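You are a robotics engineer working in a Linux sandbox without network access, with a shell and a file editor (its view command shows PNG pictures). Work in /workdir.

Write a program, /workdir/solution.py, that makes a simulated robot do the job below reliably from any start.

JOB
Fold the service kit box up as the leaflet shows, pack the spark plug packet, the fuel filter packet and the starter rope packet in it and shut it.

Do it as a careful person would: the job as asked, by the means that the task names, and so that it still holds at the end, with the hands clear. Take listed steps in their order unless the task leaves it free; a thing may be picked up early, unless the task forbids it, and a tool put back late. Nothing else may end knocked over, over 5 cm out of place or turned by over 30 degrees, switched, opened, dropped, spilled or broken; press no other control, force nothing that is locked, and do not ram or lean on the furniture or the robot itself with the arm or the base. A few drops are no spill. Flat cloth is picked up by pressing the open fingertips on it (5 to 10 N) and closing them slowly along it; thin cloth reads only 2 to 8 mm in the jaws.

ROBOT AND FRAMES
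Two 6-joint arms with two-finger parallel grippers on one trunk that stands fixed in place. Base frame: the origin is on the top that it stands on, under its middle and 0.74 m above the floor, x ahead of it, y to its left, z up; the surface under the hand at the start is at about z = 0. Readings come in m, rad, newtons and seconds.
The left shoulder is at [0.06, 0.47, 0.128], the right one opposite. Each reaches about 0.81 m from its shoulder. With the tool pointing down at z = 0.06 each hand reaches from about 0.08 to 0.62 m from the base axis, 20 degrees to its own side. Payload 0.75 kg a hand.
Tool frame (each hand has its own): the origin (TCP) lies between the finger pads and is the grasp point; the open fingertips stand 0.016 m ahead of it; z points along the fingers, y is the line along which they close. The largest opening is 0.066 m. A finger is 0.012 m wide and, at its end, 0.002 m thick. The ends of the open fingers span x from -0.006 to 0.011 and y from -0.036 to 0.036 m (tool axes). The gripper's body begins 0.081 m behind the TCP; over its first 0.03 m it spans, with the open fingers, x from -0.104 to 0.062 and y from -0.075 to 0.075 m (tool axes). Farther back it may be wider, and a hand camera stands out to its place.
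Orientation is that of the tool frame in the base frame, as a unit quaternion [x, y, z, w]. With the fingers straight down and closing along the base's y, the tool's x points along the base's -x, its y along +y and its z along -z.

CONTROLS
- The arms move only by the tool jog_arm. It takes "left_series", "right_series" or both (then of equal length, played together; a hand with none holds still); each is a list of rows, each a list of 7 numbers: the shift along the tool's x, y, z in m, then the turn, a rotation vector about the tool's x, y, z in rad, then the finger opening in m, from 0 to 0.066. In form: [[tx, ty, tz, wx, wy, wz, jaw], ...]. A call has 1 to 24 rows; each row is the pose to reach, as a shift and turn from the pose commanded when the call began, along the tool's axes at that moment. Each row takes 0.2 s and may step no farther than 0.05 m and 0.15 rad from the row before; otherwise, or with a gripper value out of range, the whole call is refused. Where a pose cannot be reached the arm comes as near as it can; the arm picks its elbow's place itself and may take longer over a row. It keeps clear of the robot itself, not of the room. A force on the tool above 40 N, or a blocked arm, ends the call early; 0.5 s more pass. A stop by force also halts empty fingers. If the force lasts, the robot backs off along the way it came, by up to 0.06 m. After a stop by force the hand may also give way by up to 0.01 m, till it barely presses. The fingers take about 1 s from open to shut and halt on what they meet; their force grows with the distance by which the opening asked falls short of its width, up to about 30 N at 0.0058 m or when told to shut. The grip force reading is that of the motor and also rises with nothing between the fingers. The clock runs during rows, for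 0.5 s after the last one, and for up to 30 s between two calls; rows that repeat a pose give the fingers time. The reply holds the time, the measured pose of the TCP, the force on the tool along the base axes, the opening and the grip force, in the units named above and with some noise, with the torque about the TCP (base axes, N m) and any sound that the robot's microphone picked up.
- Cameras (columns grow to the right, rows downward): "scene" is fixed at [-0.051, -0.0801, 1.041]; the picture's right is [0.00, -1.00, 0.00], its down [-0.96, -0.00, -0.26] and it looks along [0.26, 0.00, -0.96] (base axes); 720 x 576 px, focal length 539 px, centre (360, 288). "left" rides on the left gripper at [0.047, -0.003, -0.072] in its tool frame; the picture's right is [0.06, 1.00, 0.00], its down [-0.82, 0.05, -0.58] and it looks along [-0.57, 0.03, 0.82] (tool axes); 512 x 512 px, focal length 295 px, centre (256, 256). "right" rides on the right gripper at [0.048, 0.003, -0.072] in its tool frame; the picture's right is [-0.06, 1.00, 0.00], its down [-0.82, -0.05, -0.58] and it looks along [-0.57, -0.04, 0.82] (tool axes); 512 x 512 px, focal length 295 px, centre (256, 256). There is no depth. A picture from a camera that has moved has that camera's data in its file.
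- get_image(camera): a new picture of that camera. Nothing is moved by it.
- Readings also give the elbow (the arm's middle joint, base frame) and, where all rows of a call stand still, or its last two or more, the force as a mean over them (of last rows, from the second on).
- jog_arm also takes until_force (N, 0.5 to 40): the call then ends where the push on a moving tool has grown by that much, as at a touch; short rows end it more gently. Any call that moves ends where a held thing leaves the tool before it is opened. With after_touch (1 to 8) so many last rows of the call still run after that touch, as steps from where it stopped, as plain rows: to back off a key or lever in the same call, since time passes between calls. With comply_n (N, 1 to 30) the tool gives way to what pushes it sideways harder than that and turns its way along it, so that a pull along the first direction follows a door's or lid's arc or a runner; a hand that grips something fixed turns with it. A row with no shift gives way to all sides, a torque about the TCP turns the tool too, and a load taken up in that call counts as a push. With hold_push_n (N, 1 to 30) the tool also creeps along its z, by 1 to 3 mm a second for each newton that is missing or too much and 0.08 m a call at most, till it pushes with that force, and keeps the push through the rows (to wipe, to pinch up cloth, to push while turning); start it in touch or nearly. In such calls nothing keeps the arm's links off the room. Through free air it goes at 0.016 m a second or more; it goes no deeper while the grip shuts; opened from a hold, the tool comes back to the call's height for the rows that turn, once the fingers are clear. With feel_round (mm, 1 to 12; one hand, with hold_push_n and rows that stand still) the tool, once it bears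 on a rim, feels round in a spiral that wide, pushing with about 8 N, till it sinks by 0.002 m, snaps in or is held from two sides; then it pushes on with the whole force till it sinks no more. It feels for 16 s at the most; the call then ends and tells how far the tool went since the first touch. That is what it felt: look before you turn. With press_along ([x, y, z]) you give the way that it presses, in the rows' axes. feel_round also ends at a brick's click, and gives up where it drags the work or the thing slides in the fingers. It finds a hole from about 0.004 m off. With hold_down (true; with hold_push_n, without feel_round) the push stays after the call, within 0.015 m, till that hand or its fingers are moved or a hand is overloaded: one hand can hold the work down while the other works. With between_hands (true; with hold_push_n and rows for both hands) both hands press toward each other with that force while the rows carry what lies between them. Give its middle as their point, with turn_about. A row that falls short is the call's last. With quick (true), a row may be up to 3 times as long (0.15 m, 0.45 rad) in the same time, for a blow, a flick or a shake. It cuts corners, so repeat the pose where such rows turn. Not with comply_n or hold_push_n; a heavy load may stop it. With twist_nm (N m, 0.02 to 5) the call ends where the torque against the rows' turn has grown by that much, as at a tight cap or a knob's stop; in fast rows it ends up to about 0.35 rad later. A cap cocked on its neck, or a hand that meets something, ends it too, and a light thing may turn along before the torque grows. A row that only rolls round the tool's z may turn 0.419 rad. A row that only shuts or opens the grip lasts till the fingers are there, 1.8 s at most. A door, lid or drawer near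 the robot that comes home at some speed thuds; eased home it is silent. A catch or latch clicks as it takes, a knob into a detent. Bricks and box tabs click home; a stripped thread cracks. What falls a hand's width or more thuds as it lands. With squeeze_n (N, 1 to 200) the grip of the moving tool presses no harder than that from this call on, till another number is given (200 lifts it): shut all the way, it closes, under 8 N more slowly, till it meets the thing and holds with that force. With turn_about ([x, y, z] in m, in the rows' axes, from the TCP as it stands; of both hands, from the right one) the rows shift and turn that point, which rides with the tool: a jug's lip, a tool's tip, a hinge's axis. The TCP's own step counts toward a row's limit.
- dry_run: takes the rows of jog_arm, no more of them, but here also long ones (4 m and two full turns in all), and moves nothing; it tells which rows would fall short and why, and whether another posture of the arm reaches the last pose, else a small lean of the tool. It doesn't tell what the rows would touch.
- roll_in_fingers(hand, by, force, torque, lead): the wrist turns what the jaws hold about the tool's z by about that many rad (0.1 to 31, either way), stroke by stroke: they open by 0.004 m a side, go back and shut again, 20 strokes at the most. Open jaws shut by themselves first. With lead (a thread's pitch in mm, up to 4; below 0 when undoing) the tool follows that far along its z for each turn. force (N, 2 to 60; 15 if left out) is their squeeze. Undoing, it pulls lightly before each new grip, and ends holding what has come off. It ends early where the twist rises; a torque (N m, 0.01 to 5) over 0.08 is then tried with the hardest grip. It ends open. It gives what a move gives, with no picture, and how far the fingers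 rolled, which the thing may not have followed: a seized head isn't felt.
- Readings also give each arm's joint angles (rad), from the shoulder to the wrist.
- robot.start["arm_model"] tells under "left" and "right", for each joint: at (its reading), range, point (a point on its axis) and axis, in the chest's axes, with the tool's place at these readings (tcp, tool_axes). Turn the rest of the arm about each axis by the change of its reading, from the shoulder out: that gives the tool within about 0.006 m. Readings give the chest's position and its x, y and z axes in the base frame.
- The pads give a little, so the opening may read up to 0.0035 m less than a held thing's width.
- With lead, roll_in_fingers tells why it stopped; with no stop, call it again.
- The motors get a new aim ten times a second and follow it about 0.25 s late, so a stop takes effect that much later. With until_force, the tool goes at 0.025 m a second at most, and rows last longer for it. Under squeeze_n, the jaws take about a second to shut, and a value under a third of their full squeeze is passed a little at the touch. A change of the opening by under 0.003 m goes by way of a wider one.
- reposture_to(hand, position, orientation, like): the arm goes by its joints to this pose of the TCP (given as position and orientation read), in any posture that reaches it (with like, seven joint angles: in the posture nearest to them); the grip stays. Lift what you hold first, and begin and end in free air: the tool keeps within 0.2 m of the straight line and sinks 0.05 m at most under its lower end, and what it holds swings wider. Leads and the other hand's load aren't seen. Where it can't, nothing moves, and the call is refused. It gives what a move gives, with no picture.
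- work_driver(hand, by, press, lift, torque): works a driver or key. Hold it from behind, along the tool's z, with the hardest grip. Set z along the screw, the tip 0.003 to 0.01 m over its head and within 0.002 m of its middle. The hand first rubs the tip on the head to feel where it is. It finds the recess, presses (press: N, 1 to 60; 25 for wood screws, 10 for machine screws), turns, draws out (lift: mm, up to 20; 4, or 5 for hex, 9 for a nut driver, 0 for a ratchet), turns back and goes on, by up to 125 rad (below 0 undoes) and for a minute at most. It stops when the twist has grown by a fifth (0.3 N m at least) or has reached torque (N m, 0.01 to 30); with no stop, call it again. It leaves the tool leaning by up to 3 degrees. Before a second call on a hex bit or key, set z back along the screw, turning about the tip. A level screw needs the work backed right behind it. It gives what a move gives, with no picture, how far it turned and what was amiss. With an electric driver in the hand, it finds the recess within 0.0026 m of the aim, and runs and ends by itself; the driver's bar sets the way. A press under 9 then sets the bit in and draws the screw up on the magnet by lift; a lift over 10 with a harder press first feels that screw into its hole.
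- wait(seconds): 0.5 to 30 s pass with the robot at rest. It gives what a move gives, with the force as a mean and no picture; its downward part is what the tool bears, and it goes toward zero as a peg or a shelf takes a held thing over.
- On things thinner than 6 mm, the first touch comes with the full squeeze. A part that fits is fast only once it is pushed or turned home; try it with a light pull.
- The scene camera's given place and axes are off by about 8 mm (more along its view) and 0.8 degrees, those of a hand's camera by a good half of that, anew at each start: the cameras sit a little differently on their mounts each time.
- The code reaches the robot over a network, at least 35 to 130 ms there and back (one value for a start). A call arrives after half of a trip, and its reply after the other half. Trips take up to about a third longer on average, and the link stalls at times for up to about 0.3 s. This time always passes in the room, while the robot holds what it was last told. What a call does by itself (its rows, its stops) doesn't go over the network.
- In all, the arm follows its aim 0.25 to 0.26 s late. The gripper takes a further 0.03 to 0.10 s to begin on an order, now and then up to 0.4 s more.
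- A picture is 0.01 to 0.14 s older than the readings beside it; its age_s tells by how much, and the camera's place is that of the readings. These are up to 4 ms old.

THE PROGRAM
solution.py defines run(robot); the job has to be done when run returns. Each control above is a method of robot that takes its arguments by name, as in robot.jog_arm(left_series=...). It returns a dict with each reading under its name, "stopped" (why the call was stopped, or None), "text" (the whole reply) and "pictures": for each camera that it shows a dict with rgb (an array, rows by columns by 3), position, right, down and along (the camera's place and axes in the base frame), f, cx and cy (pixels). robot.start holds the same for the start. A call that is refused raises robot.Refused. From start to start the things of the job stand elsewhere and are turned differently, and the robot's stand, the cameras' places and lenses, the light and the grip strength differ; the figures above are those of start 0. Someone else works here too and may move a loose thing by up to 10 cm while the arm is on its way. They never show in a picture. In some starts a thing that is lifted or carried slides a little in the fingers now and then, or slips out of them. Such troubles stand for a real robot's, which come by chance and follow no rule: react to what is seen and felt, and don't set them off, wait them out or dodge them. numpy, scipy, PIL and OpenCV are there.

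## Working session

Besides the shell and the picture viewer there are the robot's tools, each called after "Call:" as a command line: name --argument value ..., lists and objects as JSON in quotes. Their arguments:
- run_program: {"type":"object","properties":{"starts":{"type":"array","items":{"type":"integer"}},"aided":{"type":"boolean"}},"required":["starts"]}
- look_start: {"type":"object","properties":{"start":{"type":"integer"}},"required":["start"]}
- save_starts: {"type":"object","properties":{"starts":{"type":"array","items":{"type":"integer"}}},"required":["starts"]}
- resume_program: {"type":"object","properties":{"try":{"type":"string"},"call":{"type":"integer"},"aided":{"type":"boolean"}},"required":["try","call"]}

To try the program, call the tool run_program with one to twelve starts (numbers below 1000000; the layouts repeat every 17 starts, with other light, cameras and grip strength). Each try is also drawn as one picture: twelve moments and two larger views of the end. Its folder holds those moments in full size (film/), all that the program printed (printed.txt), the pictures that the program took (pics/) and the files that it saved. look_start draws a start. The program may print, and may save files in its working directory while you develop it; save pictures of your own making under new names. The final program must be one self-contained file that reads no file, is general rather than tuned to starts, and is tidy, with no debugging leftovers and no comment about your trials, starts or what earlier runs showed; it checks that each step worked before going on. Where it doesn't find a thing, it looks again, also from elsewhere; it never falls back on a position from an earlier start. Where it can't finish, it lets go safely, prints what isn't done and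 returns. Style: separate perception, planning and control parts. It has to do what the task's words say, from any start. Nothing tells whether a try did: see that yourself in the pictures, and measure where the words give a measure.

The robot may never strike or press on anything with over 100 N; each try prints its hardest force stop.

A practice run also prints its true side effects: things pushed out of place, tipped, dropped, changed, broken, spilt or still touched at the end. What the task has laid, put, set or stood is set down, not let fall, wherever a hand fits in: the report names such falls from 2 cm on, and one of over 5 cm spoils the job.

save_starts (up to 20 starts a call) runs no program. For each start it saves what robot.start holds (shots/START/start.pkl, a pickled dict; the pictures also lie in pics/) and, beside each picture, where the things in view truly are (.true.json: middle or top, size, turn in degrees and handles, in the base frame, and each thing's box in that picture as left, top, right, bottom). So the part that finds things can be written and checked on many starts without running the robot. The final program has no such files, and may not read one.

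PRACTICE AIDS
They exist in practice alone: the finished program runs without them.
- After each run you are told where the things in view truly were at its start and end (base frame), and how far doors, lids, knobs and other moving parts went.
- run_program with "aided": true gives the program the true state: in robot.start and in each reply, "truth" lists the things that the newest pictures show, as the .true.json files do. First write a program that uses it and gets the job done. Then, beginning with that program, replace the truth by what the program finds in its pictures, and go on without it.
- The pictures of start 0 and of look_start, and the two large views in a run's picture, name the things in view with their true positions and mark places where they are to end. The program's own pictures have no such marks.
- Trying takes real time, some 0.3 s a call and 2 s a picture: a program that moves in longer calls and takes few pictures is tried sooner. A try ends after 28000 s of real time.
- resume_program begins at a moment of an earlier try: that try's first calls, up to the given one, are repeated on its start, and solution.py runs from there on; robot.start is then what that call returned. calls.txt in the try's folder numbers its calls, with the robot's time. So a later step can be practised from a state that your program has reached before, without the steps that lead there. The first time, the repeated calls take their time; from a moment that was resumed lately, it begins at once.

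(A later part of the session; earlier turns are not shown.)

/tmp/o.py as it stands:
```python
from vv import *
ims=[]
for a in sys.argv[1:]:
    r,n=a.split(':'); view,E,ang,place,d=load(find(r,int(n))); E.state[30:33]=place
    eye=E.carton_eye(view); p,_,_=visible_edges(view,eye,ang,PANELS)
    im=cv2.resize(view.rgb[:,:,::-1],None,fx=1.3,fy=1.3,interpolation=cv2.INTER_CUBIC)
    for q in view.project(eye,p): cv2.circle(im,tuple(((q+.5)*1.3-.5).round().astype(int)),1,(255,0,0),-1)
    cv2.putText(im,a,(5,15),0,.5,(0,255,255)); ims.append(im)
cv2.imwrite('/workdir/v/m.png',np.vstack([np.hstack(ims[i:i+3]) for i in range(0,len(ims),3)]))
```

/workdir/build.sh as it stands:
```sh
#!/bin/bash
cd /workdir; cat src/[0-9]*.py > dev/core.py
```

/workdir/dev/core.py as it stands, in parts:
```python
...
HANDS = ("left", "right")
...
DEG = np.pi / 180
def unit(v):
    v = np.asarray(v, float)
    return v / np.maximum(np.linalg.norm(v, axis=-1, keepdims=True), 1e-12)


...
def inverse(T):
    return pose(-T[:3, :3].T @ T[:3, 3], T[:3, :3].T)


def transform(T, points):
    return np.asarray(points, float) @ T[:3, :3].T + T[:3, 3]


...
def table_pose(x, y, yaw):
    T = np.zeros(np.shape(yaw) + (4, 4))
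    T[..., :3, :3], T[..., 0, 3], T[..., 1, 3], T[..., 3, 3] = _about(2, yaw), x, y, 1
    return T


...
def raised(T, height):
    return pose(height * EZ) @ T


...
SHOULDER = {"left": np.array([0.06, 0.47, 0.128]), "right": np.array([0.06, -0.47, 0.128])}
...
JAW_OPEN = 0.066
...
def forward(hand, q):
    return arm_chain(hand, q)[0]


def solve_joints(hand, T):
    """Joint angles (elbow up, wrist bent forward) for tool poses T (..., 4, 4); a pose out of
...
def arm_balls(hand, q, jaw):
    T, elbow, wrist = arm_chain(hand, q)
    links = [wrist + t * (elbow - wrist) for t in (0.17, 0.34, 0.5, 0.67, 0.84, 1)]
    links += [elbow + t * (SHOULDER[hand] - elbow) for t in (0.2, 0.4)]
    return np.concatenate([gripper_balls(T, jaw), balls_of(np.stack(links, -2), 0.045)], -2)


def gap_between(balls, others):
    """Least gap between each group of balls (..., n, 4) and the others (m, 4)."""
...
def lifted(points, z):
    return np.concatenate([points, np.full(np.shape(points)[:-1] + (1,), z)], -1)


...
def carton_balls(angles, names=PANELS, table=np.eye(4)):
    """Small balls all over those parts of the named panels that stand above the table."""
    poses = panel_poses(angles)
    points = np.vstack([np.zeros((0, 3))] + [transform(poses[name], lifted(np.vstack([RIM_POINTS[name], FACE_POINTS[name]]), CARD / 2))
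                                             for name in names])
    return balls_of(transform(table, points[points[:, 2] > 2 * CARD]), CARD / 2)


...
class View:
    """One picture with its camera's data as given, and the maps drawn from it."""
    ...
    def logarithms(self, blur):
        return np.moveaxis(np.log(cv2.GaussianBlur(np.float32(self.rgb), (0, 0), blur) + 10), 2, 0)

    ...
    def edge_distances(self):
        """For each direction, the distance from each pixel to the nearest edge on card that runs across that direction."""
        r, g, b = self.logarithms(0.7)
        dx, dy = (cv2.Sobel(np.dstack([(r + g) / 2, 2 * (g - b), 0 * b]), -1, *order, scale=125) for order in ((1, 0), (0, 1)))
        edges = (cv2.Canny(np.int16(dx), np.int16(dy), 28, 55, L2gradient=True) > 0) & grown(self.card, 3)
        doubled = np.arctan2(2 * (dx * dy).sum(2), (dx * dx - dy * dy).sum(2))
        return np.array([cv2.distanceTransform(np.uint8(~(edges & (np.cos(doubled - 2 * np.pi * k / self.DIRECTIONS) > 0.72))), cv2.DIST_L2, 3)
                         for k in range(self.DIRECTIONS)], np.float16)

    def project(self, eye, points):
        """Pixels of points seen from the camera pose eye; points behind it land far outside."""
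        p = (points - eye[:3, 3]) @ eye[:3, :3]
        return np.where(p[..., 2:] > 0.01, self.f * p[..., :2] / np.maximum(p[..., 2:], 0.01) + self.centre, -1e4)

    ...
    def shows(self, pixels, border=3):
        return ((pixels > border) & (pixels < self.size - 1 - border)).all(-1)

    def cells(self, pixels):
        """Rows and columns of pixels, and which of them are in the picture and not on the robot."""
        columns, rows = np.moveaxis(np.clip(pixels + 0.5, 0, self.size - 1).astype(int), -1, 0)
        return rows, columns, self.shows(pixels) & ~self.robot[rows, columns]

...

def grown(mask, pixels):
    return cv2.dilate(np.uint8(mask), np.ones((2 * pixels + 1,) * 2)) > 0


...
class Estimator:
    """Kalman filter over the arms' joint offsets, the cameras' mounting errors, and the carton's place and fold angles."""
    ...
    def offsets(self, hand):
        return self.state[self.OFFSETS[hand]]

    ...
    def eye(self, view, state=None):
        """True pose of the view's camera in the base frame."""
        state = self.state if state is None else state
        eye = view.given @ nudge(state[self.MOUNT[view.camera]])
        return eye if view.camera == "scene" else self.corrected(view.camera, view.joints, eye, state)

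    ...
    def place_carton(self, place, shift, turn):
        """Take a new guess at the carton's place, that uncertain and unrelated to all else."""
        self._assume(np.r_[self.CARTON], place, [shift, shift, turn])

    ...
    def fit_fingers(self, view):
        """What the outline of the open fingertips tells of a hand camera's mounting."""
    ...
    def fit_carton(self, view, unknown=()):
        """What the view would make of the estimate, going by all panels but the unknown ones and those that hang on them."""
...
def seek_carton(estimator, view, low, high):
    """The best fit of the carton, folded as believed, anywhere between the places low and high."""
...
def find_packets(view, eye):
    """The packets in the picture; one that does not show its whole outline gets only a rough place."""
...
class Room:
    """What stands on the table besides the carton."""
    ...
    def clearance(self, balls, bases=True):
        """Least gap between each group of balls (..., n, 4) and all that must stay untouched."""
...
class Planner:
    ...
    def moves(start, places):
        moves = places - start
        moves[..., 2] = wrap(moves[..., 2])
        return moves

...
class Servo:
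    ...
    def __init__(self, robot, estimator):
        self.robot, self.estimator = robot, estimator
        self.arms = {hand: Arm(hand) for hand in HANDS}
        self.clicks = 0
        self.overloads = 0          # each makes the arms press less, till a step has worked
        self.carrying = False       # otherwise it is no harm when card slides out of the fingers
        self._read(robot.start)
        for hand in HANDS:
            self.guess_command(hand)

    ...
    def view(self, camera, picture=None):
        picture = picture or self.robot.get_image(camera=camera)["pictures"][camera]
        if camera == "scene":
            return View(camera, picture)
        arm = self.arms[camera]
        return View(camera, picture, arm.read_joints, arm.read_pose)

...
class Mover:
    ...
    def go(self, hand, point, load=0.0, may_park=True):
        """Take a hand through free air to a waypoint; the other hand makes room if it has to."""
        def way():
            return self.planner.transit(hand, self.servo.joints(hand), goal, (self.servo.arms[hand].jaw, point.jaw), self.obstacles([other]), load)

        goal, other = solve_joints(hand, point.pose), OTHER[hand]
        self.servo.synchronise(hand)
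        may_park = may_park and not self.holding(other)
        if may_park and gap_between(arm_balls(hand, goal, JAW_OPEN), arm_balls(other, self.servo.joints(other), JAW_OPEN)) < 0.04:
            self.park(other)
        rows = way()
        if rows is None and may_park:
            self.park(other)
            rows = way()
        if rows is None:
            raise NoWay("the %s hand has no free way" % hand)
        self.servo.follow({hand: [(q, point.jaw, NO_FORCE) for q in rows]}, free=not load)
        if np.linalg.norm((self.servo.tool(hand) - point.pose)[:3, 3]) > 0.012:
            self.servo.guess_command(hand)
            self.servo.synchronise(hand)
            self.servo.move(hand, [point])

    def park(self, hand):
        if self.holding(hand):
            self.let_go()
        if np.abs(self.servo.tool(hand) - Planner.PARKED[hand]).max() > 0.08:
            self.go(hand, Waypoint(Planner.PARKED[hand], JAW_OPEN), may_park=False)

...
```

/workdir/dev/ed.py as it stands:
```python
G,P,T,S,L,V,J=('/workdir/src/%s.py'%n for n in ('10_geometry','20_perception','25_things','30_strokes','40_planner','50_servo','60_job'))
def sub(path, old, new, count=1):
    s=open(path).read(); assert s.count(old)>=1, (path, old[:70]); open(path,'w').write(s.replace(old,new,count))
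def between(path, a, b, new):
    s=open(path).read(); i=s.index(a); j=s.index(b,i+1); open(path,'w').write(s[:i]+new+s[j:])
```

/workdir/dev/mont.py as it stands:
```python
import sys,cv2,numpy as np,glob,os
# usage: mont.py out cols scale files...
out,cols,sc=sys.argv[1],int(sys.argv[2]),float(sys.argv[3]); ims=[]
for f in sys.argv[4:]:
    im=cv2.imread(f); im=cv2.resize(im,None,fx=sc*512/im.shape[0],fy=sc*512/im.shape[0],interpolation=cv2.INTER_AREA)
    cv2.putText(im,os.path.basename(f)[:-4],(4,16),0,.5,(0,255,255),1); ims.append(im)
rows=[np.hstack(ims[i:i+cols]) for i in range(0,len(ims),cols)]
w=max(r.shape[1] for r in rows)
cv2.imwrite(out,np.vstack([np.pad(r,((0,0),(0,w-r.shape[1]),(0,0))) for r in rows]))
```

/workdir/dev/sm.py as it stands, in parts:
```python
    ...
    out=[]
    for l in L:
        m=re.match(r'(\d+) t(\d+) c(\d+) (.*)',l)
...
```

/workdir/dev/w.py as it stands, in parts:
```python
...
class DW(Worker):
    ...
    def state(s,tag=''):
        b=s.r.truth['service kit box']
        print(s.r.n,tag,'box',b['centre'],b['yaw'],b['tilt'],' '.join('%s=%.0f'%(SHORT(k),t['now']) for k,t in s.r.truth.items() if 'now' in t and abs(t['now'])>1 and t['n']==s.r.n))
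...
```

```bash
cd /workdir; cat runs/090_start30/say.txt | head; ls runs/090_start30/ | head -60; grep -v "^Trying" runs/090_start25/say.txt | sed -n 14,26p | cut -c1-200
```

```text
Giving up, as the left camera does not show the carton.
Not done: folding the box up, packing the starter rope packet, packing the fuel filter packet, packing the spark plug packet, shutting the box.
c005_scene.jpg
c006_scene.jpg
c008_left.jpg
c009_scene.jpg
c011_left.jpg
c012_scene.jpg
c014_left.jpg
c015_scene.jpg
c018_left.jpg
c019_scene.jpg
c021_left.jpg
c022_scene.jpg
c024_left.jpg
c025_scene.jpg
c027_left.jpg
c028_scene.jpg
c030_left.jpg
c031_scene.jpg
calls.txt
film
film.png
log.pkl
pics
printed.txt
say.txt
solution.py
w005.pkl
w006.pkl
w008.pkl
w009.pkl
w011.pkl
w012.pkl
w014.pkl
w015.pkl
w018.pkl
w019.pkl
w021.pkl
w022.pkl
w024.pkl
w025.pkl
w027.pkl
w028.pkl
w030.pkl
w031.pkl
176 t411 c36    drag r pinch [ 140. -160.  120.]
195 t452 c39 PINCH LFE @185 r 0.91/0.00 (2) -> LFE87 e[ 4. -0. -1.]
215 t497 c41 PINCH RFE @204 l 0.88/0.10 (2) -> RFE84 e[ 5.  2. -0.]
235 t542 c43 LIFT FW @226 r 0.70/0.02 (2) -> FW11 IW-3(0) e[ 4.  0. -1.]
253 t590 c50 FOLD FW @245 r 0.43/0.10 (2) -> FW45 IW4(1) e[ 5.  0. -1.]
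254 t593 c64 SLIDE [ 139. -153.  119.] -> [280.  20. 160.]
254 t593 c72 SLIDE [ 139. -153.  119.] -> [220.  40. 170.]
254 t593 c79 SLIDE [ 139. -153.  119.] -> [240.  20. 160.]
254 t593 c86 SLIDE [ 139. -153.  119.] -> [340. 100. 150.]
254 t593 c92 SLIDE [ 139. -153.  119.] -> [300.  80. 160.]
254 t593 c99 SLIDE [ 139. -153.  119.] -> [300.  60. 170.]
254 t593 c106 SLIDE [ 139. -153.  119.] -> [260.  20. 150.]
254 t593 c112 SLIDE [ 139. -153.  119.] -> [260.  60. 170.]
```

```bash
cd /workdir; sed -i "s/^    for l in L:/    if 'Traceback (most recent call last):' in L: L=L[:L.index('Traceback (most recent call last):')]+['CRASH '+[x for x in L if x.strip()][-1]]\n    for l in L:/" dev/sm.py; cd runs/090_start30; python ../../dev/mont.py /tmp/m.png 4 0.6 c005_scene.jpg c008_left.jpg c011_left.jpg c014_left.jpg c018_left.jpg c021_left.jpg c024_left.jpg c027_left.jpg
```

```text
(no output)
```

View /tmp/m.png

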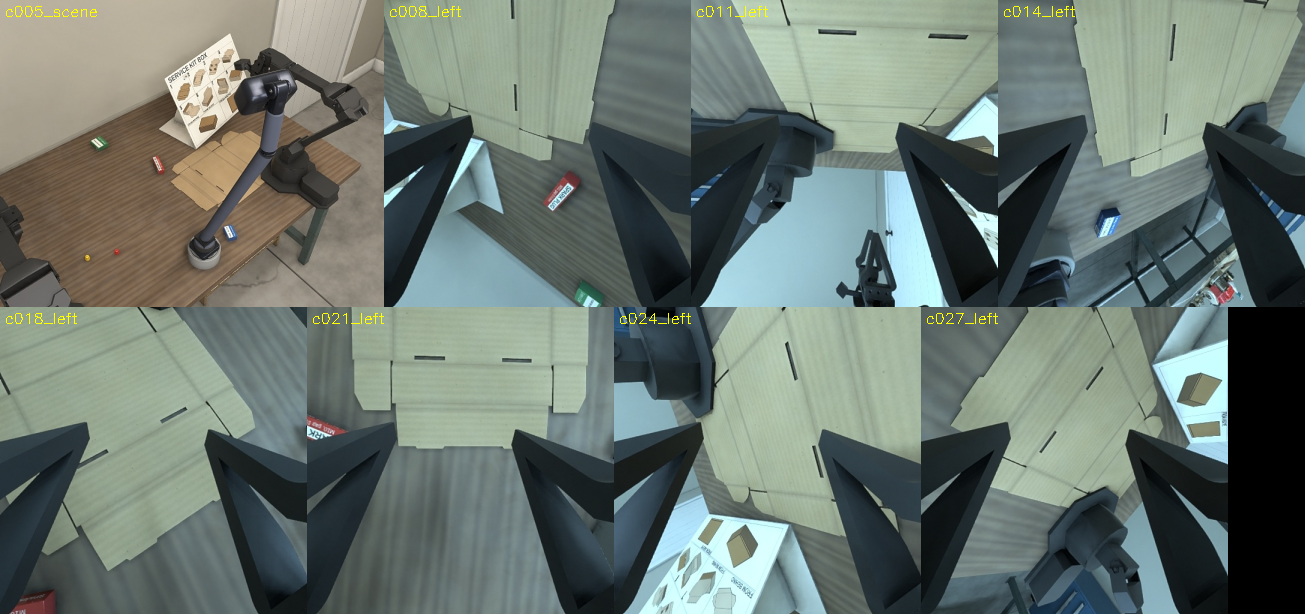

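Call:
save_starts --starts '[100,101,102,103,104,105,106,107,108,109,110,111,112,113,114,115,116,117,118,119]'

```text
shots/100: start.pkl, pics/000_scene.true.json, pics/000_right.true.json, pics/000_left.true.json
shots/101: start.pkl, pics/000_scene.true.json, pics/000_right.true.json, pics/000_left.true.json
shots/102: start.pkl, pics/000_scene.true.json, pics/000_right.true.json, pics/000_left.true.json
shots/103: start.pkl, pics/000_scene.true.json, pics/000_right.true.json, pics/000_left.true.json
shots/104: start.pkl, pics/000_scene.true.json, pics/000_right.true.json, pics/000_left.true.json
shots/105: start.pkl, pics/000_scene.true.json, pics/000_right.true.json, pics/000_left.true.json
shots/106: start.pkl, pics/000_scene.true.json, pics/000_right.true.json, pics/000_left.true.json
shots/107: start.pkl, pics/000_scene.true.json, pics/000_right.true.json, pics/000_left.true.json
shots/108: start.pkl, pics/000_scene.true.json, pics/000_right.true.json, pics/000_left.true.json
shots/109: start.pkl, pics/000_scene.true.json, pics/000_right.true.json, pics/000_left.true.json
shots/110: start.pkl, pics/000_scene.true.json, pics/000_right.true.json, pics/000_left.true.json
shots/111: start.pkl, pics/000_scene.true.json, pics/000_right.true.json, pics/000_left.true.json
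shots/112: start.pkl, pics/000_scene.true.json, pics/000_right.true.json, pics/000_left.true.json
shots/113: start.pkl, pics/000_scene.true.json, pics/000_right.true.json, pics/000_left.true.json
shots/114: start.pkl, pics/000_scene.true.json, pics/000_right.true.json, pics/000_left.true.json
shots/115: start.pkl, pics/000_scene.true.json, pics/000_right.true.json, pics/000_left.true.json
shots/116: start.pkl, pics/000_scene.true.json, pics/000_right.true.json, pics/000_left.true.json
shots/117: start.pkl, pics/000_scene.true.json, pics/000_right.true.json, pics/000_left.true.json
shots/118: start.pkl, pics/000_scene.true.json, pics/000_right.true.json, pics/000_left.true.json
shots/119: start.pkl, pics/000_scene.true.json, pics/000_right.true.json, pics/000_left.true.json
```

Call:
save_starts --starts '[120,121,122,123,124,125,126,127,128,129,130,131,132,133,134,135,136,137,138,139]'

```text
shots/120: start.pkl, pics/000_scene.true.json, pics/000_right.true.json, pics/000_left.true.json
shots/121: start.pkl, pics/000_scene.true.json, pics/000_right.true.json, pics/000_left.true.json
shots/122: start.pkl, pics/000_scene.true.json, pics/000_right.true.json, pics/000_left.true.json
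shots/123: start.pkl, pics/000_scene.true.json, pics/000_right.true.json, pics/000_left.true.json
shots/124: start.pkl, pics/000_scene.true.json, pics/000_right.true.json, pics/000_left.true.json
shots/125: start.pkl, pics/000_scene.true.json, pics/000_right.true.json, pics/000_left.true.json
shots/126: start.pkl, pics/000_scene.true.json, pics/000_right.true.json, pics/000_left.true.json
shots/127: start.pkl, pics/000_scene.true.json, pics/000_right.true.json, pics/000_left.true.json
shots/128: start.pkl, pics/000_scene.true.json, pics/000_right.true.json, pics/000_left.true.json
shots/129: start.pkl, pics/000_scene.true.json, pics/000_right.true.json, pics/000_left.true.json
shots/130: start.pkl, pics/000_scene.true.json, pics/000_right.true.json, pics/000_left.true.json
shots/131: start.pkl, pics/000_scene.true.json, pics/000_right.true.json, pics/000_left.true.json
shots/132: start.pkl, pics/000_scene.true.json, pics/000_right.true.json, pics/000_left.true.json
shots/133: start.pkl, pics/000_scene.true.json, pics/000_right.true.json, pics/000_left.true.json
shots/134: start.pkl, pics/000_scene.true.json, pics/000_right.true.json, pics/000_left.true.json
shots/135: start.pkl, pics/000_scene.true.json, pics/000_right.true.json, pics/000_left.true.json
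shots/136: start.pkl, pics/000_scene.true.json, pics/000_right.true.json, pics/000_left.true.json
shots/137: start.pkl, pics/000_scene.true.json, pics/000_right.true.json, pics/000_left.true.json
shots/138: start.pkl, pics/000_scene.true.json, pics/000_right.true.json, pics/000_left.true.json
shots/139: start.pkl, pics/000_scene.true.json, pics/000_right.true.json, pics/000_left.true.json
```

Call:
save_starts --starts '[140,141,142,143,144,145,146,147,148,149,150,151,152,153,154,155,156,157,158,30]'

```text
shots/140: start.pkl, pics/000_scene.true.json, pics/000_right.true.json, pics/000_left.true.json
shots/141: start.pkl, pics/000_scene.true.json, pics/000_right.true.json, pics/000_left.true.json
shots/142: start.pkl, pics/000_scene.true.json, pics/000_right.true.json, pics/000_left.true.json
shots/143: start.pkl, pics/000_scene.true.json, pics/000_right.true.json, pics/000_left.true.json
shots/144: start.pkl, pics/000_scene.true.json, pics/000_right.true.json, pics/000_left.true.json
shots/145: start.pkl, pics/000_scene.true.json, pics/000_right.true.json, pics/000_left.true.json
shots/146: start.pkl, pics/000_scene.true.json, pics/000_right.true.json, pics/000_left.true.json
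shots/147: start.pkl, pics/000_scene.true.json, pics/000_right.true.json, pics/000_left.true.json
shots/148: start.pkl, pics/000_scene.true.json, pics/000_right.true.json, pics/000_left.true.json
shots/149: start.pkl, pics/000_scene.true.json, pics/000_right.true.json, pics/000_left.true.json
shots/150: start.pkl, pics/000_scene.true.json, pics/000_right.true.json, pics/000_left.true.json
shots/151: start.pkl, pics/000_scene.true.json, pics/000_right.true.json, pics/000_left.true.json
shots/152: start.pkl, pics/000_scene.true.json, pics/000_right.true.json, pics/000_left.true.json
shots/153: start.pkl, pics/000_scene.true.json, pics/000_right.true.json, pics/000_left.true.json
shots/154: start.pkl, pics/000_scene.true.json, pics/000_right.true.json, pics/000_left.true.json
shots/155: start.pkl, pics/000_scene.true.json, pics/000_right.true.json, pics/000_left.true.json
shots/156: start.pkl, pics/000_scene.true.json, pics/000_right.true.json, pics/000_left.true.json
shots/157: start.pkl, pics/000_scene.true.json, pics/000_right.true.json, pics/000_left.true.json
shots/158: start.pkl, pics/000_scene.true.json, pics/000_right.true.json, pics/000_left.true.json
shots/30: start.pkl, pics/000_scene.true.json, pics/000_right.true.json, pics/000_left.true.json
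```

```bash
cd /workdir; cat > dev/cast.py <<'EOF'
import sys,pickle,glob,json; sys.path.insert(0,'/workdir/dev')
from core import *
np.set_printoptions(precision=2,suppress=True,linewidth=200)
def load(n):
    st=pickle.load(open('/workdir/shots/%d/start.pkl'%n,'rb')); T={}
    for f in glob.glob('/workdir/shots/%d/pics/*.true.json'%n):
        j=json.load(open(f)); 
        for t in (j if isinstance(j,list) else j.get('things',[])): T[t['name']]=t
    return st,T
NS=sorted(int(d.split('/')[-1]) for d in glob.glob('/workdir/shots/*'))
if __name__=='__main__':
    rows={c:[] for c in('scene','left','right')}; pos=[]
    for n in NS:
        st,T=load(n); p=st['pictures']['scene']; pos.append((n%17,*np.round(p['position'],2),round(p['f'])))
        for c,p in st['pictures'].items():
            v=View(c,p); r,g,b=v.logarithms(1.5); eye=v.given
            G=np.stack(np.meshgrid(np.arange(0.1,0.5,.01),np.arange(-.45,.3,.01)),-1).reshape(-1,2)
            bx=T['service kit box']; loc=transform(inverse(table_pose(*bx['centre'][:2],bx['yaw']*DEG)),lifted(G,0.))
            card=(np.abs(loc[:,0])<.08)&(loc[:,1]>-.12)&(loc[:,1]<.2); wood=(np.abs(loc[:,0])>.18)|(loc[:,1]<-.2)
            ro,co,ok=v.cells(v.project(eye,lifted(G,0.)))
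            f=lambda m:[np.median(x[ro[m&ok],co[m&ok]]) if (m&ok).sum()>15 else np.nan for x in (r-g,g-b,g)]
            rows[c].append([n,*f(wood),*f(card)])
    for k in range(17): print(k,sorted(set(tuple(float(x) for x in p[1:]) for p in pos if p[0]==k))[:3])
    for c,R in rows.items():
        R=np.array(R); print(c,'wood r-g,g-b,g | card'); print(np.nanpercentile(R[:,1:],[0,5,50,95,100],axis=0)); print('low r-g',R[np.argsort(R[:,1])[:4],:3].tolist().__repr__()[:0],R[np.argsort(R[:,1])[:4],0],'high',R[np.argsort(-np.nan_to_num(R[:,1]))[:4],0])
EOF
python dev/cast.py 2>&1 | cut -c1-150
```

```text
0 [(-0.16, -0.18, 1.07, 572.0), (-0.16, -0.07, 1.09, 592.0), (-0.08, -0.01, 1.12, 573.0)]
1 [(-0.43, -0.51, 0.66, 586.0), (-0.34, -0.66, 0.62, 588.0), (-0.03, -0.23, 1.03, 544.0)]
2 [(-0.36, 0.46, 0.72, 607.0), (-0.19, -0.29, 1.38, 762.0), (-0.13, -0.13, 1.41, 791.0)]
3 [(-0.46, 0.6, 0.9, 791.0), (-0.44, 0.34, 1.1, 791.0), (-0.15, -0.07, 1.35, 791.0)]
4 [(-0.16, -0.04, 1.38, 677.0), (-0.09, 0.23, 1.37, 718.0), (0.02, -0.02, 1.07, 455.0)]
5 [(-0.35, 0.79, 0.39, 543.0), (-0.27, -0.11, 1.45, 791.0), (-0.2, 0.86, 0.39, 568.0)]
6 [(0.03, -0.15, 0.98, 659.0), (0.06, -0.07, 0.98, 493.0), (0.06, 0.0, 0.98, 509.0)]
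7 [(-0.92, 1.25, 1.32, 791.0), (-0.39, 0.7, 0.82, 791.0), (-0.21, 0.06, 1.31, 791.0)]
8 [(-0.07, -0.32, 0.96, 681.0), (0.0, -0.23, 0.99, 696.0), (0.01, -0.21, 1.0, 676.0)]
9 [(-0.45, 0.78, 0.37, 572.0), (-0.26, -0.14, 1.1, 619.0), (-0.25, 0.44, 0.7, 684.0)]
10 [(-0.21, 0.3, 0.78, 791.0), (-0.16, -0.4, 1.28, 791.0), (-0.05, -0.15, 0.99, 569.0)]
11 [(-0.36, 0.69, 1.05, 791.0), (-0.22, 0.6, 0.67, 560.0), (-0.14, -0.03, 1.05, 652.0)]
12 [(-0.14, -0.07, 0.96, 759.0), (-0.1, -0.3, 0.97, 646.0), (-0.09, 0.36, 0.76, 670.0)]
13 [(-0.52, 0.6, 1.03, 756.0), (-0.5, 0.49, 1.13, 791.0), (-0.34, 0.42, 0.78, 791.0)]
14 [(-0.19, -0.08, 0.99, 669.0), (-0.1, -0.13, 1.02, 664.0), (-0.09, -0.04, 1.02, 632.0)]
15 [(-0.72, 0.52, 1.45, 791.0), (-0.5, 0.45, 1.11, 791.0), (-0.12, -0.52, 1.42, 762.0)]
16 [(-0.63, 0.43, 1.46, 791.0), (-0.45, 0.64, 0.85, 783.0), (-0.12, -0.4, 1.39, 674.0)]
scene wood r-g,g-b,g | card
[[0.1  0.13 4.51 0.12 0.21 4.87]
 [0.14 0.15 4.55 0.14 0.23 4.96]
 [0.19 0.21 4.71 0.19 0.29 5.13]
 [0.23 0.25 4.87 0.24 0.35 5.27]
 [0.3  0.27 4.94 0.29 0.39 5.34]]
low r-g  [110.  10. 109.   1.] high [101. 158. 114. 147.]
left wood r-g,g-b,g | card
[[-0.11  0.02  4.51  0.11  0.23  4.92]
 [ 0.11  0.13  4.56  0.12  0.24  4.94]
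 [ 0.18  0.19  4.69  0.19  0.29  5.09]
 [ 0.22  0.24  4.9   0.23  0.34  5.23]
 [ 0.23  0.26  4.97  0.24  0.35  5.25]]
low r-g  [ 30. 109. 133. 153.] high [116. 128. 119. 143.]
right wood r-g,g-b,g | card
[[0.01 0.02 4.42 0.07 0.21 4.72]
 [0.04 0.07 4.51 0.15 0.24 4.85]
 [0.18 0.2  4.73 0.19 0.3  5.06]
 [0.23 0.25 5.37 0.23 0.35 5.23]
 [0.29 0.27 5.53 0.28 0.37 5.25]]
low r-g  [111. 145. 124. 158.] high [106. 118. 102. 101.]
```

```bash
cd /workdir; cat dev/tl.py | head -30; cat > /tmp/t2.py <<'EOF'
import sys; sys.path.insert(0,'/workdir/dev')
from d import *
for run,n in (('090_start25',254),('090_start28',249)):
    st=pickle.load(open('/workdir/runs/%s/snap%d.pkl'%(run,n),'rb'))
    E=Estimator(); E.__dict__.update(st['E']); R=Room(); R.__dict__.update(st['room']); Pn=Planner(R,E)
    q={h:st['arms'][h]['read_joints']+E.offsets(h) for h in HANDS}
    for h in HANDS: print(h,q[h]/DEG,forward(h,q[h])[:3,3]*1e3,forward(h,q[h])[:3,2]*100, st['arms'][h]['jaw'])
    print(solve_joints('left',forward('left',q['left']))/DEG, solve_joints('left',Planner.PARKED['left'])/DEG, st['job']['held'] is not None)
    b=arm_balls('left',q['left'],JAW_OPEN); card=carton_balls(E.angles,table=E.carton); o=arm_balls('right',q['right'],JAW_OPEN)
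    print('room',R.clearance(b)*1e3,'card',gap_between(b,card)*1e3,'other',gap_between(b,o)*1e3, 'trink',[p*1e3 for p in R.trinkets])
    for hgt in (0.02,0.05,0.11,0.2):
        T=raised(forward('left',q['left']),hgt); T[:2,3]+=0.3*hgt*unit(SHOULDER['left'][:2]-T[:2,3]); b=arm_balls('left',solve_joints('left',T),JAW_OPEN)
        print(hgt,solve_joints('left',T)/DEG,'room',round(R.clearance(b)*1e3),'card',round(gap_between(b,card)*1e3),'other',round(gap_between(b,o)*1e3))
EOF
python /tmp/t2.py; cat dev/ts.py | head -30
```

```text
from d import *
import time
np.set_printoptions(precision=2)
def load(run,n):
    st=pickle.load(open('/workdir/runs/%s/snap%d.pkl'%(run,n),'rb'))
    E=Estimator(); E.__dict__.update(st['E']); R=Room(); R.__dict__.update(st['room']); return E,R,Planner(R,E)
def share(Pn,step,label=''):
    t=time.time(); ch=Choices(step); gaps=Pn.carton_clearance(step.shapes[0],Pn.places); pl=Pn.places[gaps>.008]; pl=pl[np.random.default_rng(0).permutation(len(pl))[:500]]
    sc=Pn.survey(ch,pl); best=np.argsort(-sc)[:6]
    print(label,step.kind,step.panel,'share %.2f %.2f'%((sc>.4).mean(),(sc>.7).mean()),[round(float(Pn.stance(ch,table_pose(*pl[k])).score),2) for k in best],'%.0fs'%(time.time()-t),flush=True)
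    return ch,pl,sc
if __name__=='__main__':
    E,R,Pn=load('065_start6',415); A=E.angles
    for name,ang in (('left wing',{**A,'left wing':0}),('left side',FLAT),('inner wall',{**A,'front wall':0,'wall top':0,'inner wall':0,'left wing':0,'right wing':0})):
        share(Pn,lift_step(ang,name))
    share(Pn,raise_step(A,'back wall'))
    B={**A,'back wall':36*DEG}; st=flap_step(B,'flap'); ch=share(Pn,st)[0]; print(ch.stroke_ratings[:30])
    for k in range(3): share(Pn,st._replace(strokes=st.strokes[10*k:10*k+10]),'lead%d'%k)
    share(Pn,shut_step({**B,'flap':50*DEG},'lid'))
left [ 89.  47.  52. -11.  62. -58.] [ 103. -149.   51.] [ 18. -31. -93.] 0.0001
right [65. 10. 89. -0. 81. 65.] [ 232. -103.  166.] [  -0.   -0. -100.] 0.0661
[ 89.  47.  52. -11.  62. -58.] [ -0. -32. 123.  -0.  88.  -0.] False
room 36.651476411127646 card 18.530915092750302 other 55.7422488208165 trink [array([193., 298.]), array([231., 378.])]
0.02 [ 89.  45.  53. -11.  64. -59.] room 32 card 28 other 55
0.05 [ 89.  41.  53. -11.  67. -59.] room 26 card 42 other 42
0.11 [ 89.  36.  52. -10.  74. -60.] room 38 card 86 other 21
0.2 [ 90.  32.  41. -10.  89. -63.] room 46 card 174 other 41
left [ 82.  33.  78.  11.  50. 152.] [106. -87.  55.] [-10. -35. -93.] 0.0001
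right [65. 15. 85. -0. 79. 35.] [244. -80. 146.] [   0.   -0. -100.] 0.0654
[ 82.  33.  78.  11.  50. 152.] [ -0. -32. 123.  -0.  88.  -0.] False
room 13.44437307579401 card 9.60582106464843 other 24.42066172426249 trink [array([215., 431.]), array([175., 352.])]
0.02 [ 82.  30.  79.  10.  52. 153.] room 17 card 17 other 18
0.05 [ 82.  27.  78.  10.  56. 153.] room 29 card 42 other 10
0.11 [ 82.  21.  76.   9.  64. 155.] room 43 card 102 other 1
0.2 [ 82.  15.  68.   8.  78. 157.] room 78 card 191 other 42
# perturbed fits and scans on recorded pictures
from o import *
import random,time
F=[f for f in sorted(glob.glob('/workdir/runs/*/v*.pkl')) if int(f[14:17])>=43]; random.seed(int(sys.argv[1])); random.shuffle(F); rng=np.random.default_rng(0); R=[]; ims=[]
for f in F[:int(sys.argv[2])]:
    v,E,ang,place,d=load(f)
    if d['truth']['service kit box']['n']!=int(f.split('/')[-1][1:4]): continue
    E.place_carton(place,.004,.03); E.expect_folds(ang,.02); E.expect_folds({'floor':0},1e-4); f0=E.fit_carton(v); ref=f0.state[30:33]
    # pose off by ~6mm
    E.place_carton(ref+rng.normal(0,1,3)*[.005,.005,.035],.005,.035); 
    e=Shape(ang).edges(v,E.carton_eye(v,f0.state)); cnt=np.bincount(e.panels,e.weights,len(PANELS))
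    names=[k for k in PANELS if k not in('floor','wall top') and cnt[NUMBERS[k]]>3]
    if not names: continue
    name=random.choice(names); true=fold_of(ang,name); E.expect_folds(folded(name,true+rng.normal(0,.3)),.15)
    t=time.time(); f1=E.fit_carton(v,{name:(-50*DEG if 'ear' in name else -5*DEG,(185 if name=='inner wall' else 175 if true>2 else 115)*DEG)}); t=time.time()-t
    E1=copy.deepcopy(E); E1.accept(f1); err=(fold_of(E1.angles,name)-true)/DEG
    # moved by 2..8 cm
    E.expect_folds(ang,.02); a=rng.uniform(0,7); E.place_carton(ref+np.r_[np.array([np.cos(a),np.sin(a)])*rng.uniform(.03,.08),rng.normal(0,.2)],.004,.03); f2=E.fit_carton(v)
    dp=np.abs((f1.state[30:33]-ref)*[1e3,1e3,1/DEG]).max()
    R.append((f0.matched,f0.share,f1.share,dp,len(f1.unseen),err,E1.doubt(name)/DEG,f2.matched,f2.share,t))
    if dp>2 or (not f1.unseen and abs(err)>4) or f0.share<.5:
        print(f[14:],name,'%.0f'%(true/DEG),np.array(R[-1])*[1,100,100,1,1,1,1,1,100,1]); ims.append(draw(v,E1.carton_eye(v,E1.state),E1.angles,f[14:]+' '+name+' %.0f'%err,.8))
R=np.array(R); np.set_printoptions(precision=2); print(len(R),'unseen',R[:,4].mean()); print(np.percentile(R,[0,5,25,50,75,95,100],axis=0)); sheet(ims[:12],4)
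```

```bash
cd /workdir; cat > /tmp/e.py <<'EOF'
import sys; sys.path.insert(0,'dev')
from ed import *
sub(P,'''def grown(mask, pixels):''','''class WhiteBalance:
    """Takes a strong colour cast out of one camera's pictures, going by how the table looks in the first of them."""

    TABLE = lifted(np.stack(np.meshgrid(np.arange(0, 0.5, 0.01), np.arange(-0.45, 0.45, 0.01)), -1).reshape(-1, 2), 0.0)
    USUAL = np.array([0.18, 0.0, -0.24])      # logarithms of the red, green and blue of wood and card, less that of the green

    def __init__(self):
        self.casts = np.zeros((1, 3))

    def corrected(self, picture):
        if len(self.casts) < 10000:
            view = View(None, picture)
            pixels = view.project(view.given, self.TABLE)
            rows, columns, _ = view.cells(pixels[view.shows(pixels)])
            logs = view.logarithms(1.5)[:, rows, columns].T
            logs = logs[(logs[:, 1] > np.log(85)) & (logs[:, 1] < np.log(200))]      # neither robot nor paper
            self.casts = np.vstack([self.casts, logs - logs[:, 1:2] - self.USUAL])
        cast = np.median(self.casts, 0)
        gains = np.exp(1.08 * (np.clip(cast, -0.04, 0.04) - cast))
        return {**picture, "rgb": np.uint8(np.clip(picture["rgb"] * gains / gains.prod() ** (1 / 3) + 0.5, 0, 255))}


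def grown(mask, pixels):''')
sub(P,'''        return np.array([cv2.distanceTransform(np.uint8(~(edges & (np.cos(doubled - 2 * np.pi * k / self.DIRECTIONS) > 0.72))), cv2.DIST_L2, 3)
                         for k in range(self.DIRECTIONS)], np.float16)
''','''        across = [edges & (np.cos(doubled - 2 * np.pi * k / self.DIRECTIONS) > 0.72) for k in range(self.DIRECTIONS)]
        return np.array([np.minimum(cv2.distanceTransform(np.uint8(~mask), cv2.DIST_L2, 3), 1000) for mask in across], np.float16)
''')
sub(V,'''        picture = picture or self.robot.get_image(camera=camera)["pictures"][camera]
''','''        picture = self.balances[camera].corrected(picture or self.robot.get_image(camera=camera)["pictures"][camera])
''')
sub(V,'''        self.clicks = 0
''','''        self.balances = {camera: WhiteBalance() for camera in ("scene",) + HANDS}
        self.clicks = 0
''')
sub(J,'''JAW_OPEN)) < 0.04:
            self.park(other)
        rows = way()
        if rows is None and may_park:
            self.park(other)
''','''JAW_OPEN)) < 0.04:
            self.park(other, False)
        rows = way()
        if rows is None and may_park:
            self.park(other, False)
''')
sub(J,'''    def park(self, hand):''','''    def park(self, hand, other_too=True):''')
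sub(J,'''JAW_OPEN), may_park=False)''','''JAW_OPEN), may_park=other_too)''')
EOF
python /tmp/e.py; ./build.sh; cat > /tmp/t3.py <<'EOF'
import sys; sys.path.insert(0,'/workdir/dev')
from cast import *
import time
W=WhiteBalance(); ims=[]
for n in (8,11,14,18,21,24):
    w=pickle.load(open('runs/090_start30/w%03d.pkl'%n,'rb')); E=Estimator(); E.__dict__.update(w['E']); p,j,t=w['p']
    p=W.corrected(dict(p,rgb=cv2.imread('runs/090_start30/c%03d_left.jpg'%n)[:,:,::-1])); v=View('left',p,j,t); f=E.fit_carton(v); g=E.fit_fingers(v)
    print(n,np.median(W.casts,0),'carton %.0f %.2f fingers %.2f'%(f.matched,f.share,g.share),list(find_packets(v,E.eye(v))))
for n in NS[17:]:
    st,T=load(n); E=Estimator(); p=WhiteBalance().corrected(st['pictures']['scene']); v=View('scene',p); E.place_carton((0.22,-0.08,0),.02,.1); pl=np.array([.22,-.08,0]); sp=np.array((0.24,0.34,np.pi))
    f=seek_carton(E,v,pl-sp,pl+sp); b=T['service kit box']; e=Planner.moves(np.array([*b['centre'][:2],b['yaw']*DEG]),f.state[30:33])*[1e3,1e3,1/DEG]
    if not f.good or np.abs(e).max()>25 or f.share<.65: print(n,n%17,'carton %.0f %.2f'%(f.matched,f.share),e.round(),np.round(p['position'],2),flush=True)
EOF
time python /tmp/t3.py
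```

```text
8 [-0.28  0.    0.13] carton 254 0.94 fingers 0.99 ['starter rope', 'spark plug']
11 [-0.28  0.    0.13] carton 180 0.98 fingers 0.96 []
14 [-0.28  0.    0.13] carton 250 0.98 fingers 0.97 ['fuel filter']
18 [-0.28  0.    0.13] carton 249 0.97 fingers 0.98 ['spark plug']
21 [-0.28  0.    0.13] carton 241 0.94 fingers 0.97 ['spark plug']
24 [-0.28  0.    0.13] carton 177 0.96 fingers 0.99 []
109 7 carton 243 0.95 [  3. -26.  -0.] [-0.39  0.7   0.82]
111 9 carton 124 0.82 [ 25. -25.   0.] [-0.45  0.78  0.37]
real	1m28.437s
user	1m57.638s
sys	0m0.981s
```

Call:
run_program --starts '[30,25,28,111,109,102,104,106,107,108,117,118]' --aided true

```text
start 30: the program ran to its end; ended at 1563 s after 683 calls; force stops 4, the hardest at 40 N; side effects: none; picture: runs/094_start30/film.png
truly, at the start (base frame, m): service kit box middle [0.22, -0.274, 0.002], turned -177.0 degrees; spark plug packet middle [0.389, -0.121, 0.01], turned -19.0 degrees; service kit box inside top [0.22, -0.276, 0.003], turned -177.0 degrees; fuel filter packet middle [0.002, -0.114, 0.01], turned -22.0 degrees; starter rope packet middle [0.63, -0.016, 0.009], turned 2.0 degrees; box leaflet middle [0.505, -0.476, 0.133], turned -78.0 degrees; service kit box left lid wing middle [0.339, -0.436, 0.002], turned to 0.0 degrees (shut 90.0, open 0.0); service kit box left back ear middle [0.344, -0.352, 0.002], turned to 0.0 degrees (shut 90.0, open 0.0); service kit box lid middle [0.229, -0.439, 0.002], turned to -0.0 degrees (shut 90.0, open 0.0); service kit box lid flap middle [0.234, -0.515, 0.002], turned to 0.0 degrees (shut 90.0, open 0.0); service kit box back wall middle [0.225, -0.36, 0.002], turned to -0.0 degrees (shut 90.0, open 0.0); service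 kit box left side middle [0.34, -0.268, 0.002], turned to 0.0 degrees (shut 90.0, open 0.0); yellow spray tip middle [0.22, 0.28, 0.008], turned -95.0 degrees; service kit box left front ear middle [0.335, -0.18, 0.002], turned to -0.0 degrees (shut 90.0, open 0.0); service kit box right back ear middle [0.105, -0.366, 0.002], turned to 0.0 degrees (shut 90.0, open 0.0); service kit box front wall middle [0.215, -0.189, 0.002], turned to -0.0 degrees (shut 90.0, open 0.0)
truly, at the end (base frame, m): service kit box middle [0.181, -0.057, 0.002], turned -140.0 degrees; service kit box inside top [0.182, -0.058, 0.003], turned -140.0 degrees; yellow spray tip middle [0.22, 0.28, 0.008], turned -95.0 degrees; box leaflet middle [0.505, -0.476, 0.133], turned -78.0 degrees; red spray tip middle [0.18, 0.2, 0.008], turned -83.0 degrees; service kit box back wall middle [0.222, -0.105, 0.025], turned to 87.4 degrees (shut 90.0, open 0.0); service kit box right lid wing middle [0.114, -0.12, 0.03], turned to 88.7 degrees (shut 90.0, open 0.0); service kit box right side middle [0.108, -0.119, 0.025], turned to 89.9 degrees (shut 90.0, open 0.0); service kit box lid middle [0.186, -0.062, 0.047], turned to 94.2 degrees (shut 90.0, open 0.0)
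truly, parts that move: service kit box left lid wing turns from 90 (shut) to 0 (open) degrees: 0 at the start, 0 to 172 on the way, 88.7 at the end; service kit box left back ear turns from 90 (shut) to 0 (open) degrees: 0 at the start, -49.9 to 157.9 on the way, 89.4 at the end; service kit box lid turns from 90 (shut) to 0 (open) degrees: -0 at the start, -0.1 to 94.2 on the way, 94.2 at the end; service kit box lid flap turns from 90 (shut) to 0 (open) degrees: 0 at the start, 0 to 100.9 on the way, 85.4 at the end; service kit box back wall turns from 90 (shut) to 0 (open) degrees: -0 at the start, -1.5 to 90.5 on the way, 87.4 at the end; service kit box left side turns from 90 (shut) to 0 (open) degrees: 0 at the start, 0 to 153.7 on the way, 89.9 at the end; service kit box left front ear turns from 90 (shut) to 0 (open) degrees: -0 at the start, -50 to 162.8 on the way, 89.6 at the end; service kit box right back ear turns from 90 (shut) to 0 (open) degrees: 0 at the start, -44.6 to 163.4 on the way, 89.4 at the end
The box is folded, packed and shut.

start 25: the program ran to its end; ended at 1618 s after 682 calls; force stops 1, the hardest at 45 N; side effects: none; picture: runs/094_start25/film.png
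truly, at the start (base frame, m): service kit box middle [0.163, -0.199, 0.002], turned 169.0 degrees; spark plug packet middle [0.101, 0.035, 0.01], turned -152.0 degrees; service kit box inside top [0.162, -0.2, 0.003], turned 169.0 degrees; fuel filter packet middle [0.387, -0.049, 0.01], turned 133.0 degrees; starter rope packet middle [0.254, 0.125, 0.009], turned 109.0 degrees; service kit box inner wall middle [0.19, -0.063, 0.002], turned to -0.0 degrees (shut 90.0, open 0.0); service kit box left front ear middle [0.298, -0.136, 0.002], turned to -0.0 degrees (shut 90.0, open 0.0); service kit box wall top middle [0.185, -0.089, 0.002], turned to -0.0 degrees (shut 90.0, open 0.0); service kit box front wall middle [0.18, -0.115, 0.002], turned to -0.0 degrees (shut 90.0, open 0.0); service kit box left side middle [0.281, -0.222, 0.002], turned to 0.0 degrees (shut 90.0, open 0.0); service kit box right front ear middle [0.062, -0.089, 0.002], turned to -0.0 degrees (shut 90.0, open 0.0); service kit box left back ear middle [0.264, -0.305, 0.002], turned to 0.0 degrees (shut 90.0, open 0.0); box leaflet middle [0.567, -0.152, 0.133], turned -97.0 degrees; service kit box left lid wing middle [0.237, -0.385, 0.002], turned to 0.0 degrees (shut 90.0, open 0.0); service kit box right side middle [0.045, -0.175, 0.002], turned to 0.0 degrees (shut 90.0, open 0.0); service kit box back wall middle [0.146, -0.282, 0.002], turned to -0.0 degrees (shut 90.0, open 0.0)
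truly, at the end (base frame, m): service kit box middle [0.225, 0.004, 0.002], turned -62.0 degrees; service kit box inside top [0.227, 0.005, 0.003], turned -62.0 degrees; yellow spray tip middle [0.22, 0.38, 0.008], turned -95.0 degrees; red spray tip middle [0.18, 0.3, 0.008], turned -83.0 degrees; service kit box left lid wing middle [0.186, 0.088, 0.028], turned to 88.4 degrees (shut 90.0, open 0.0); service kit box left side middle [0.18, 0.089, 0.025], turned to 89.7 degrees (shut 90.0, open 0.0); service kit box right side middle [0.27, -0.081, 0.025], turned to 90.7 degrees (shut 90.0, open 0.0); service kit box right lid wing middle [0.273, -0.075, 0.028], turned to 88.6 degrees (shut 90.0, open 0.0)
truly, parts that move: service kit box inner wall turns from 90 (shut) to 0 (open) degrees: -0 at the start, -0.7 to 110.1 on the way, 88.4 at the end; service kit box left front ear turns from 90 (shut) to 0 (open) degrees: -0 at the start, -71.6 to 160.8 on the way, 89.6 at the end; service kit box wall top turns from 90 (shut) to 0 (open) degrees: -0 at the start, -0.5 to 102.2 on the way, 90.7 at the end; service kit box front wall turns from 90 (shut) to 0 (open) degrees: -0 at the start, -3.9 to 90.8 on the way, 89.4 at the end; service kit box left side turns from 90 (shut) to 0 (open) degrees: 0 at the start, 0 to 159.9 on the way, 89.7 at the end; service kit box right front ear turns from 90 (shut) to 0 (open) degrees: -0 at the start, -55.3 to 156.2 on the way, 89.6 at the end; service kit box left back ear turns from 90 (shut) to 0 (open) degrees: 0 at the start, -71.6 to 155.9 on the way, 90.8 at the end; service kit box left lid wing turns from 90 (shut) to 0 (open) degrees: 0 at the start, 0 to 172 on the way, 88.4 at the end
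The box is folded, packed and shut.

start 28: the program ran to its end; ended at 1693 s after 697 calls; force stops 4, the hardest at 46 N; side effects: none; picture: runs/094_start28/film.png
truly, at the start (base frame, m): service kit box middle [0.154, -0.198, 0.002], turned 169.0 degrees; spark plug packet middle [0.3, 0.15, 0.01], turned 110.0 degrees; service kit box inside top [0.154, -0.2, 0.003], turned 169.0 degrees; fuel filter packet middle [0.154, 0.126, 0.01], turned -169.0 degrees; starter rope packet middle [0.546, 0.305, 0.009], turned -134.0 degrees; box leaflet middle [0.476, -0.261, 0.133], turned -90.0 degrees; service kit box left front ear middle [0.289, -0.135, 0.002], turned to -0.0 degrees (shut 90.0, open 0.0); service kit box left side middle [0.272, -0.221, 0.002], turned to 0.0 degrees (shut 90.0, open 0.0); service kit box left back ear middle [0.256, -0.304, 0.002], turned to 0.0 degrees (shut 90.0, open 0.0); service kit box front wall middle [0.17, -0.115, 0.002], turned to -0.0 degrees (shut 90.0, open 0.0); service kit box wall top middle [0.175, -0.088, 0.002], turned to -0.0 degrees (shut 90.0, open 0.0); service kit box inner wall middle [0.18, -0.062, 0.002], turned to -0.0 degrees (shut 90.0, open 0.0); service kit box back wall middle [0.139, -0.282, 0.002], turned to -0.0 degrees (shut 90.0, open 0.0); red spray tip middle [0.18, 0.35, 0.008], turned -83.0 degrees; service kit box left lid wing middle [0.23, -0.384, 0.002], turned to 0.0 degrees (shut 90.0, open 0.0); service kit box right front ear middle [0.053, -0.09, 0.002], turned to -0.0 degrees (shut 90.0, open 0.0)
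truly, at the end (base frame, m): service kit box middle [0.164, 0.138, 0.002], turned -71.0 degrees; service kit box inside top [0.166, 0.139, 0.003], turned -71.0 degrees; yellow spray tip middle [0.22, 0.43, 0.008], turned -95.0 degrees; box leaflet middle [0.476, -0.261, 0.133], turned -90.0 degrees; service kit box back wall middle [0.224, 0.159, 0.025], turned to 87.3 degrees (shut 90.0, open 0.0); service kit box lid middle [0.171, 0.141, 0.049], turned to 92.7 degrees (shut 90.0, open 0.0); service kit box wall top middle [0.109, 0.119, 0.049], turned to 89.6 degrees (shut 90.0, open 0.0); service kit box lid flap middle [0.117, 0.122, 0.029], turned to 86.9 degrees (shut 90.0, open 0.0); service kit box inner wall middle [0.113, 0.12, 0.026], turned to 89.6 degrees (shut 90.0, open 0.0); service kit box front wall middle [0.106, 0.118, 0.025], turned to 89.4 degrees (shut 90.0, open 0.0)
truly, parts that move: service kit box left front ear turns from 90 (shut) to 0 (open) degrees: -0 at the start, -51.3 to 160.9 on the way, 89.6 at the end; service kit box left side turns from 90 (shut) to 0 (open) degrees: 0 at the start, 0 to 154.2 on the way, 89.2 at the end; service kit box left back ear turns from 90 (shut) to 0 (open) degrees: 0 at the start, -51.3 to 155.4 on the way, 87.1 at the end; service kit box front wall turns from 90 (shut) to 0 (open) degrees: -0 at the start, -2.4 to 90.6 on the way, 89.4 at the end; service kit box wall top turns from 90 (shut) to 0 (open) degrees: -0 at the start, -0.5 to 98.3 on the way, 89.6 at the end; service kit box inner wall turns from 90 (shut) to 0 (open) degrees: -0 at the start, -0.6 to 111.7 on the way, 89.6 at the end; service kit box back wall turns from 90 (shut) to 0 (open) degrees: -0 at the start, -2.4 to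 90.6 on the way, 87.3 at the end; service kit box left lid wing turns from 90 (shut) to 0 (open) degrees: 0 at the start, 0 to 172 on the way, 89.3 at the end
The box is folded, packed and shut.

start 111: the program ran to its end; ended at 788 s after 330 calls; force stops 2, the hardest at 41 N; side effects: none; picture: runs/094_start111/film.png
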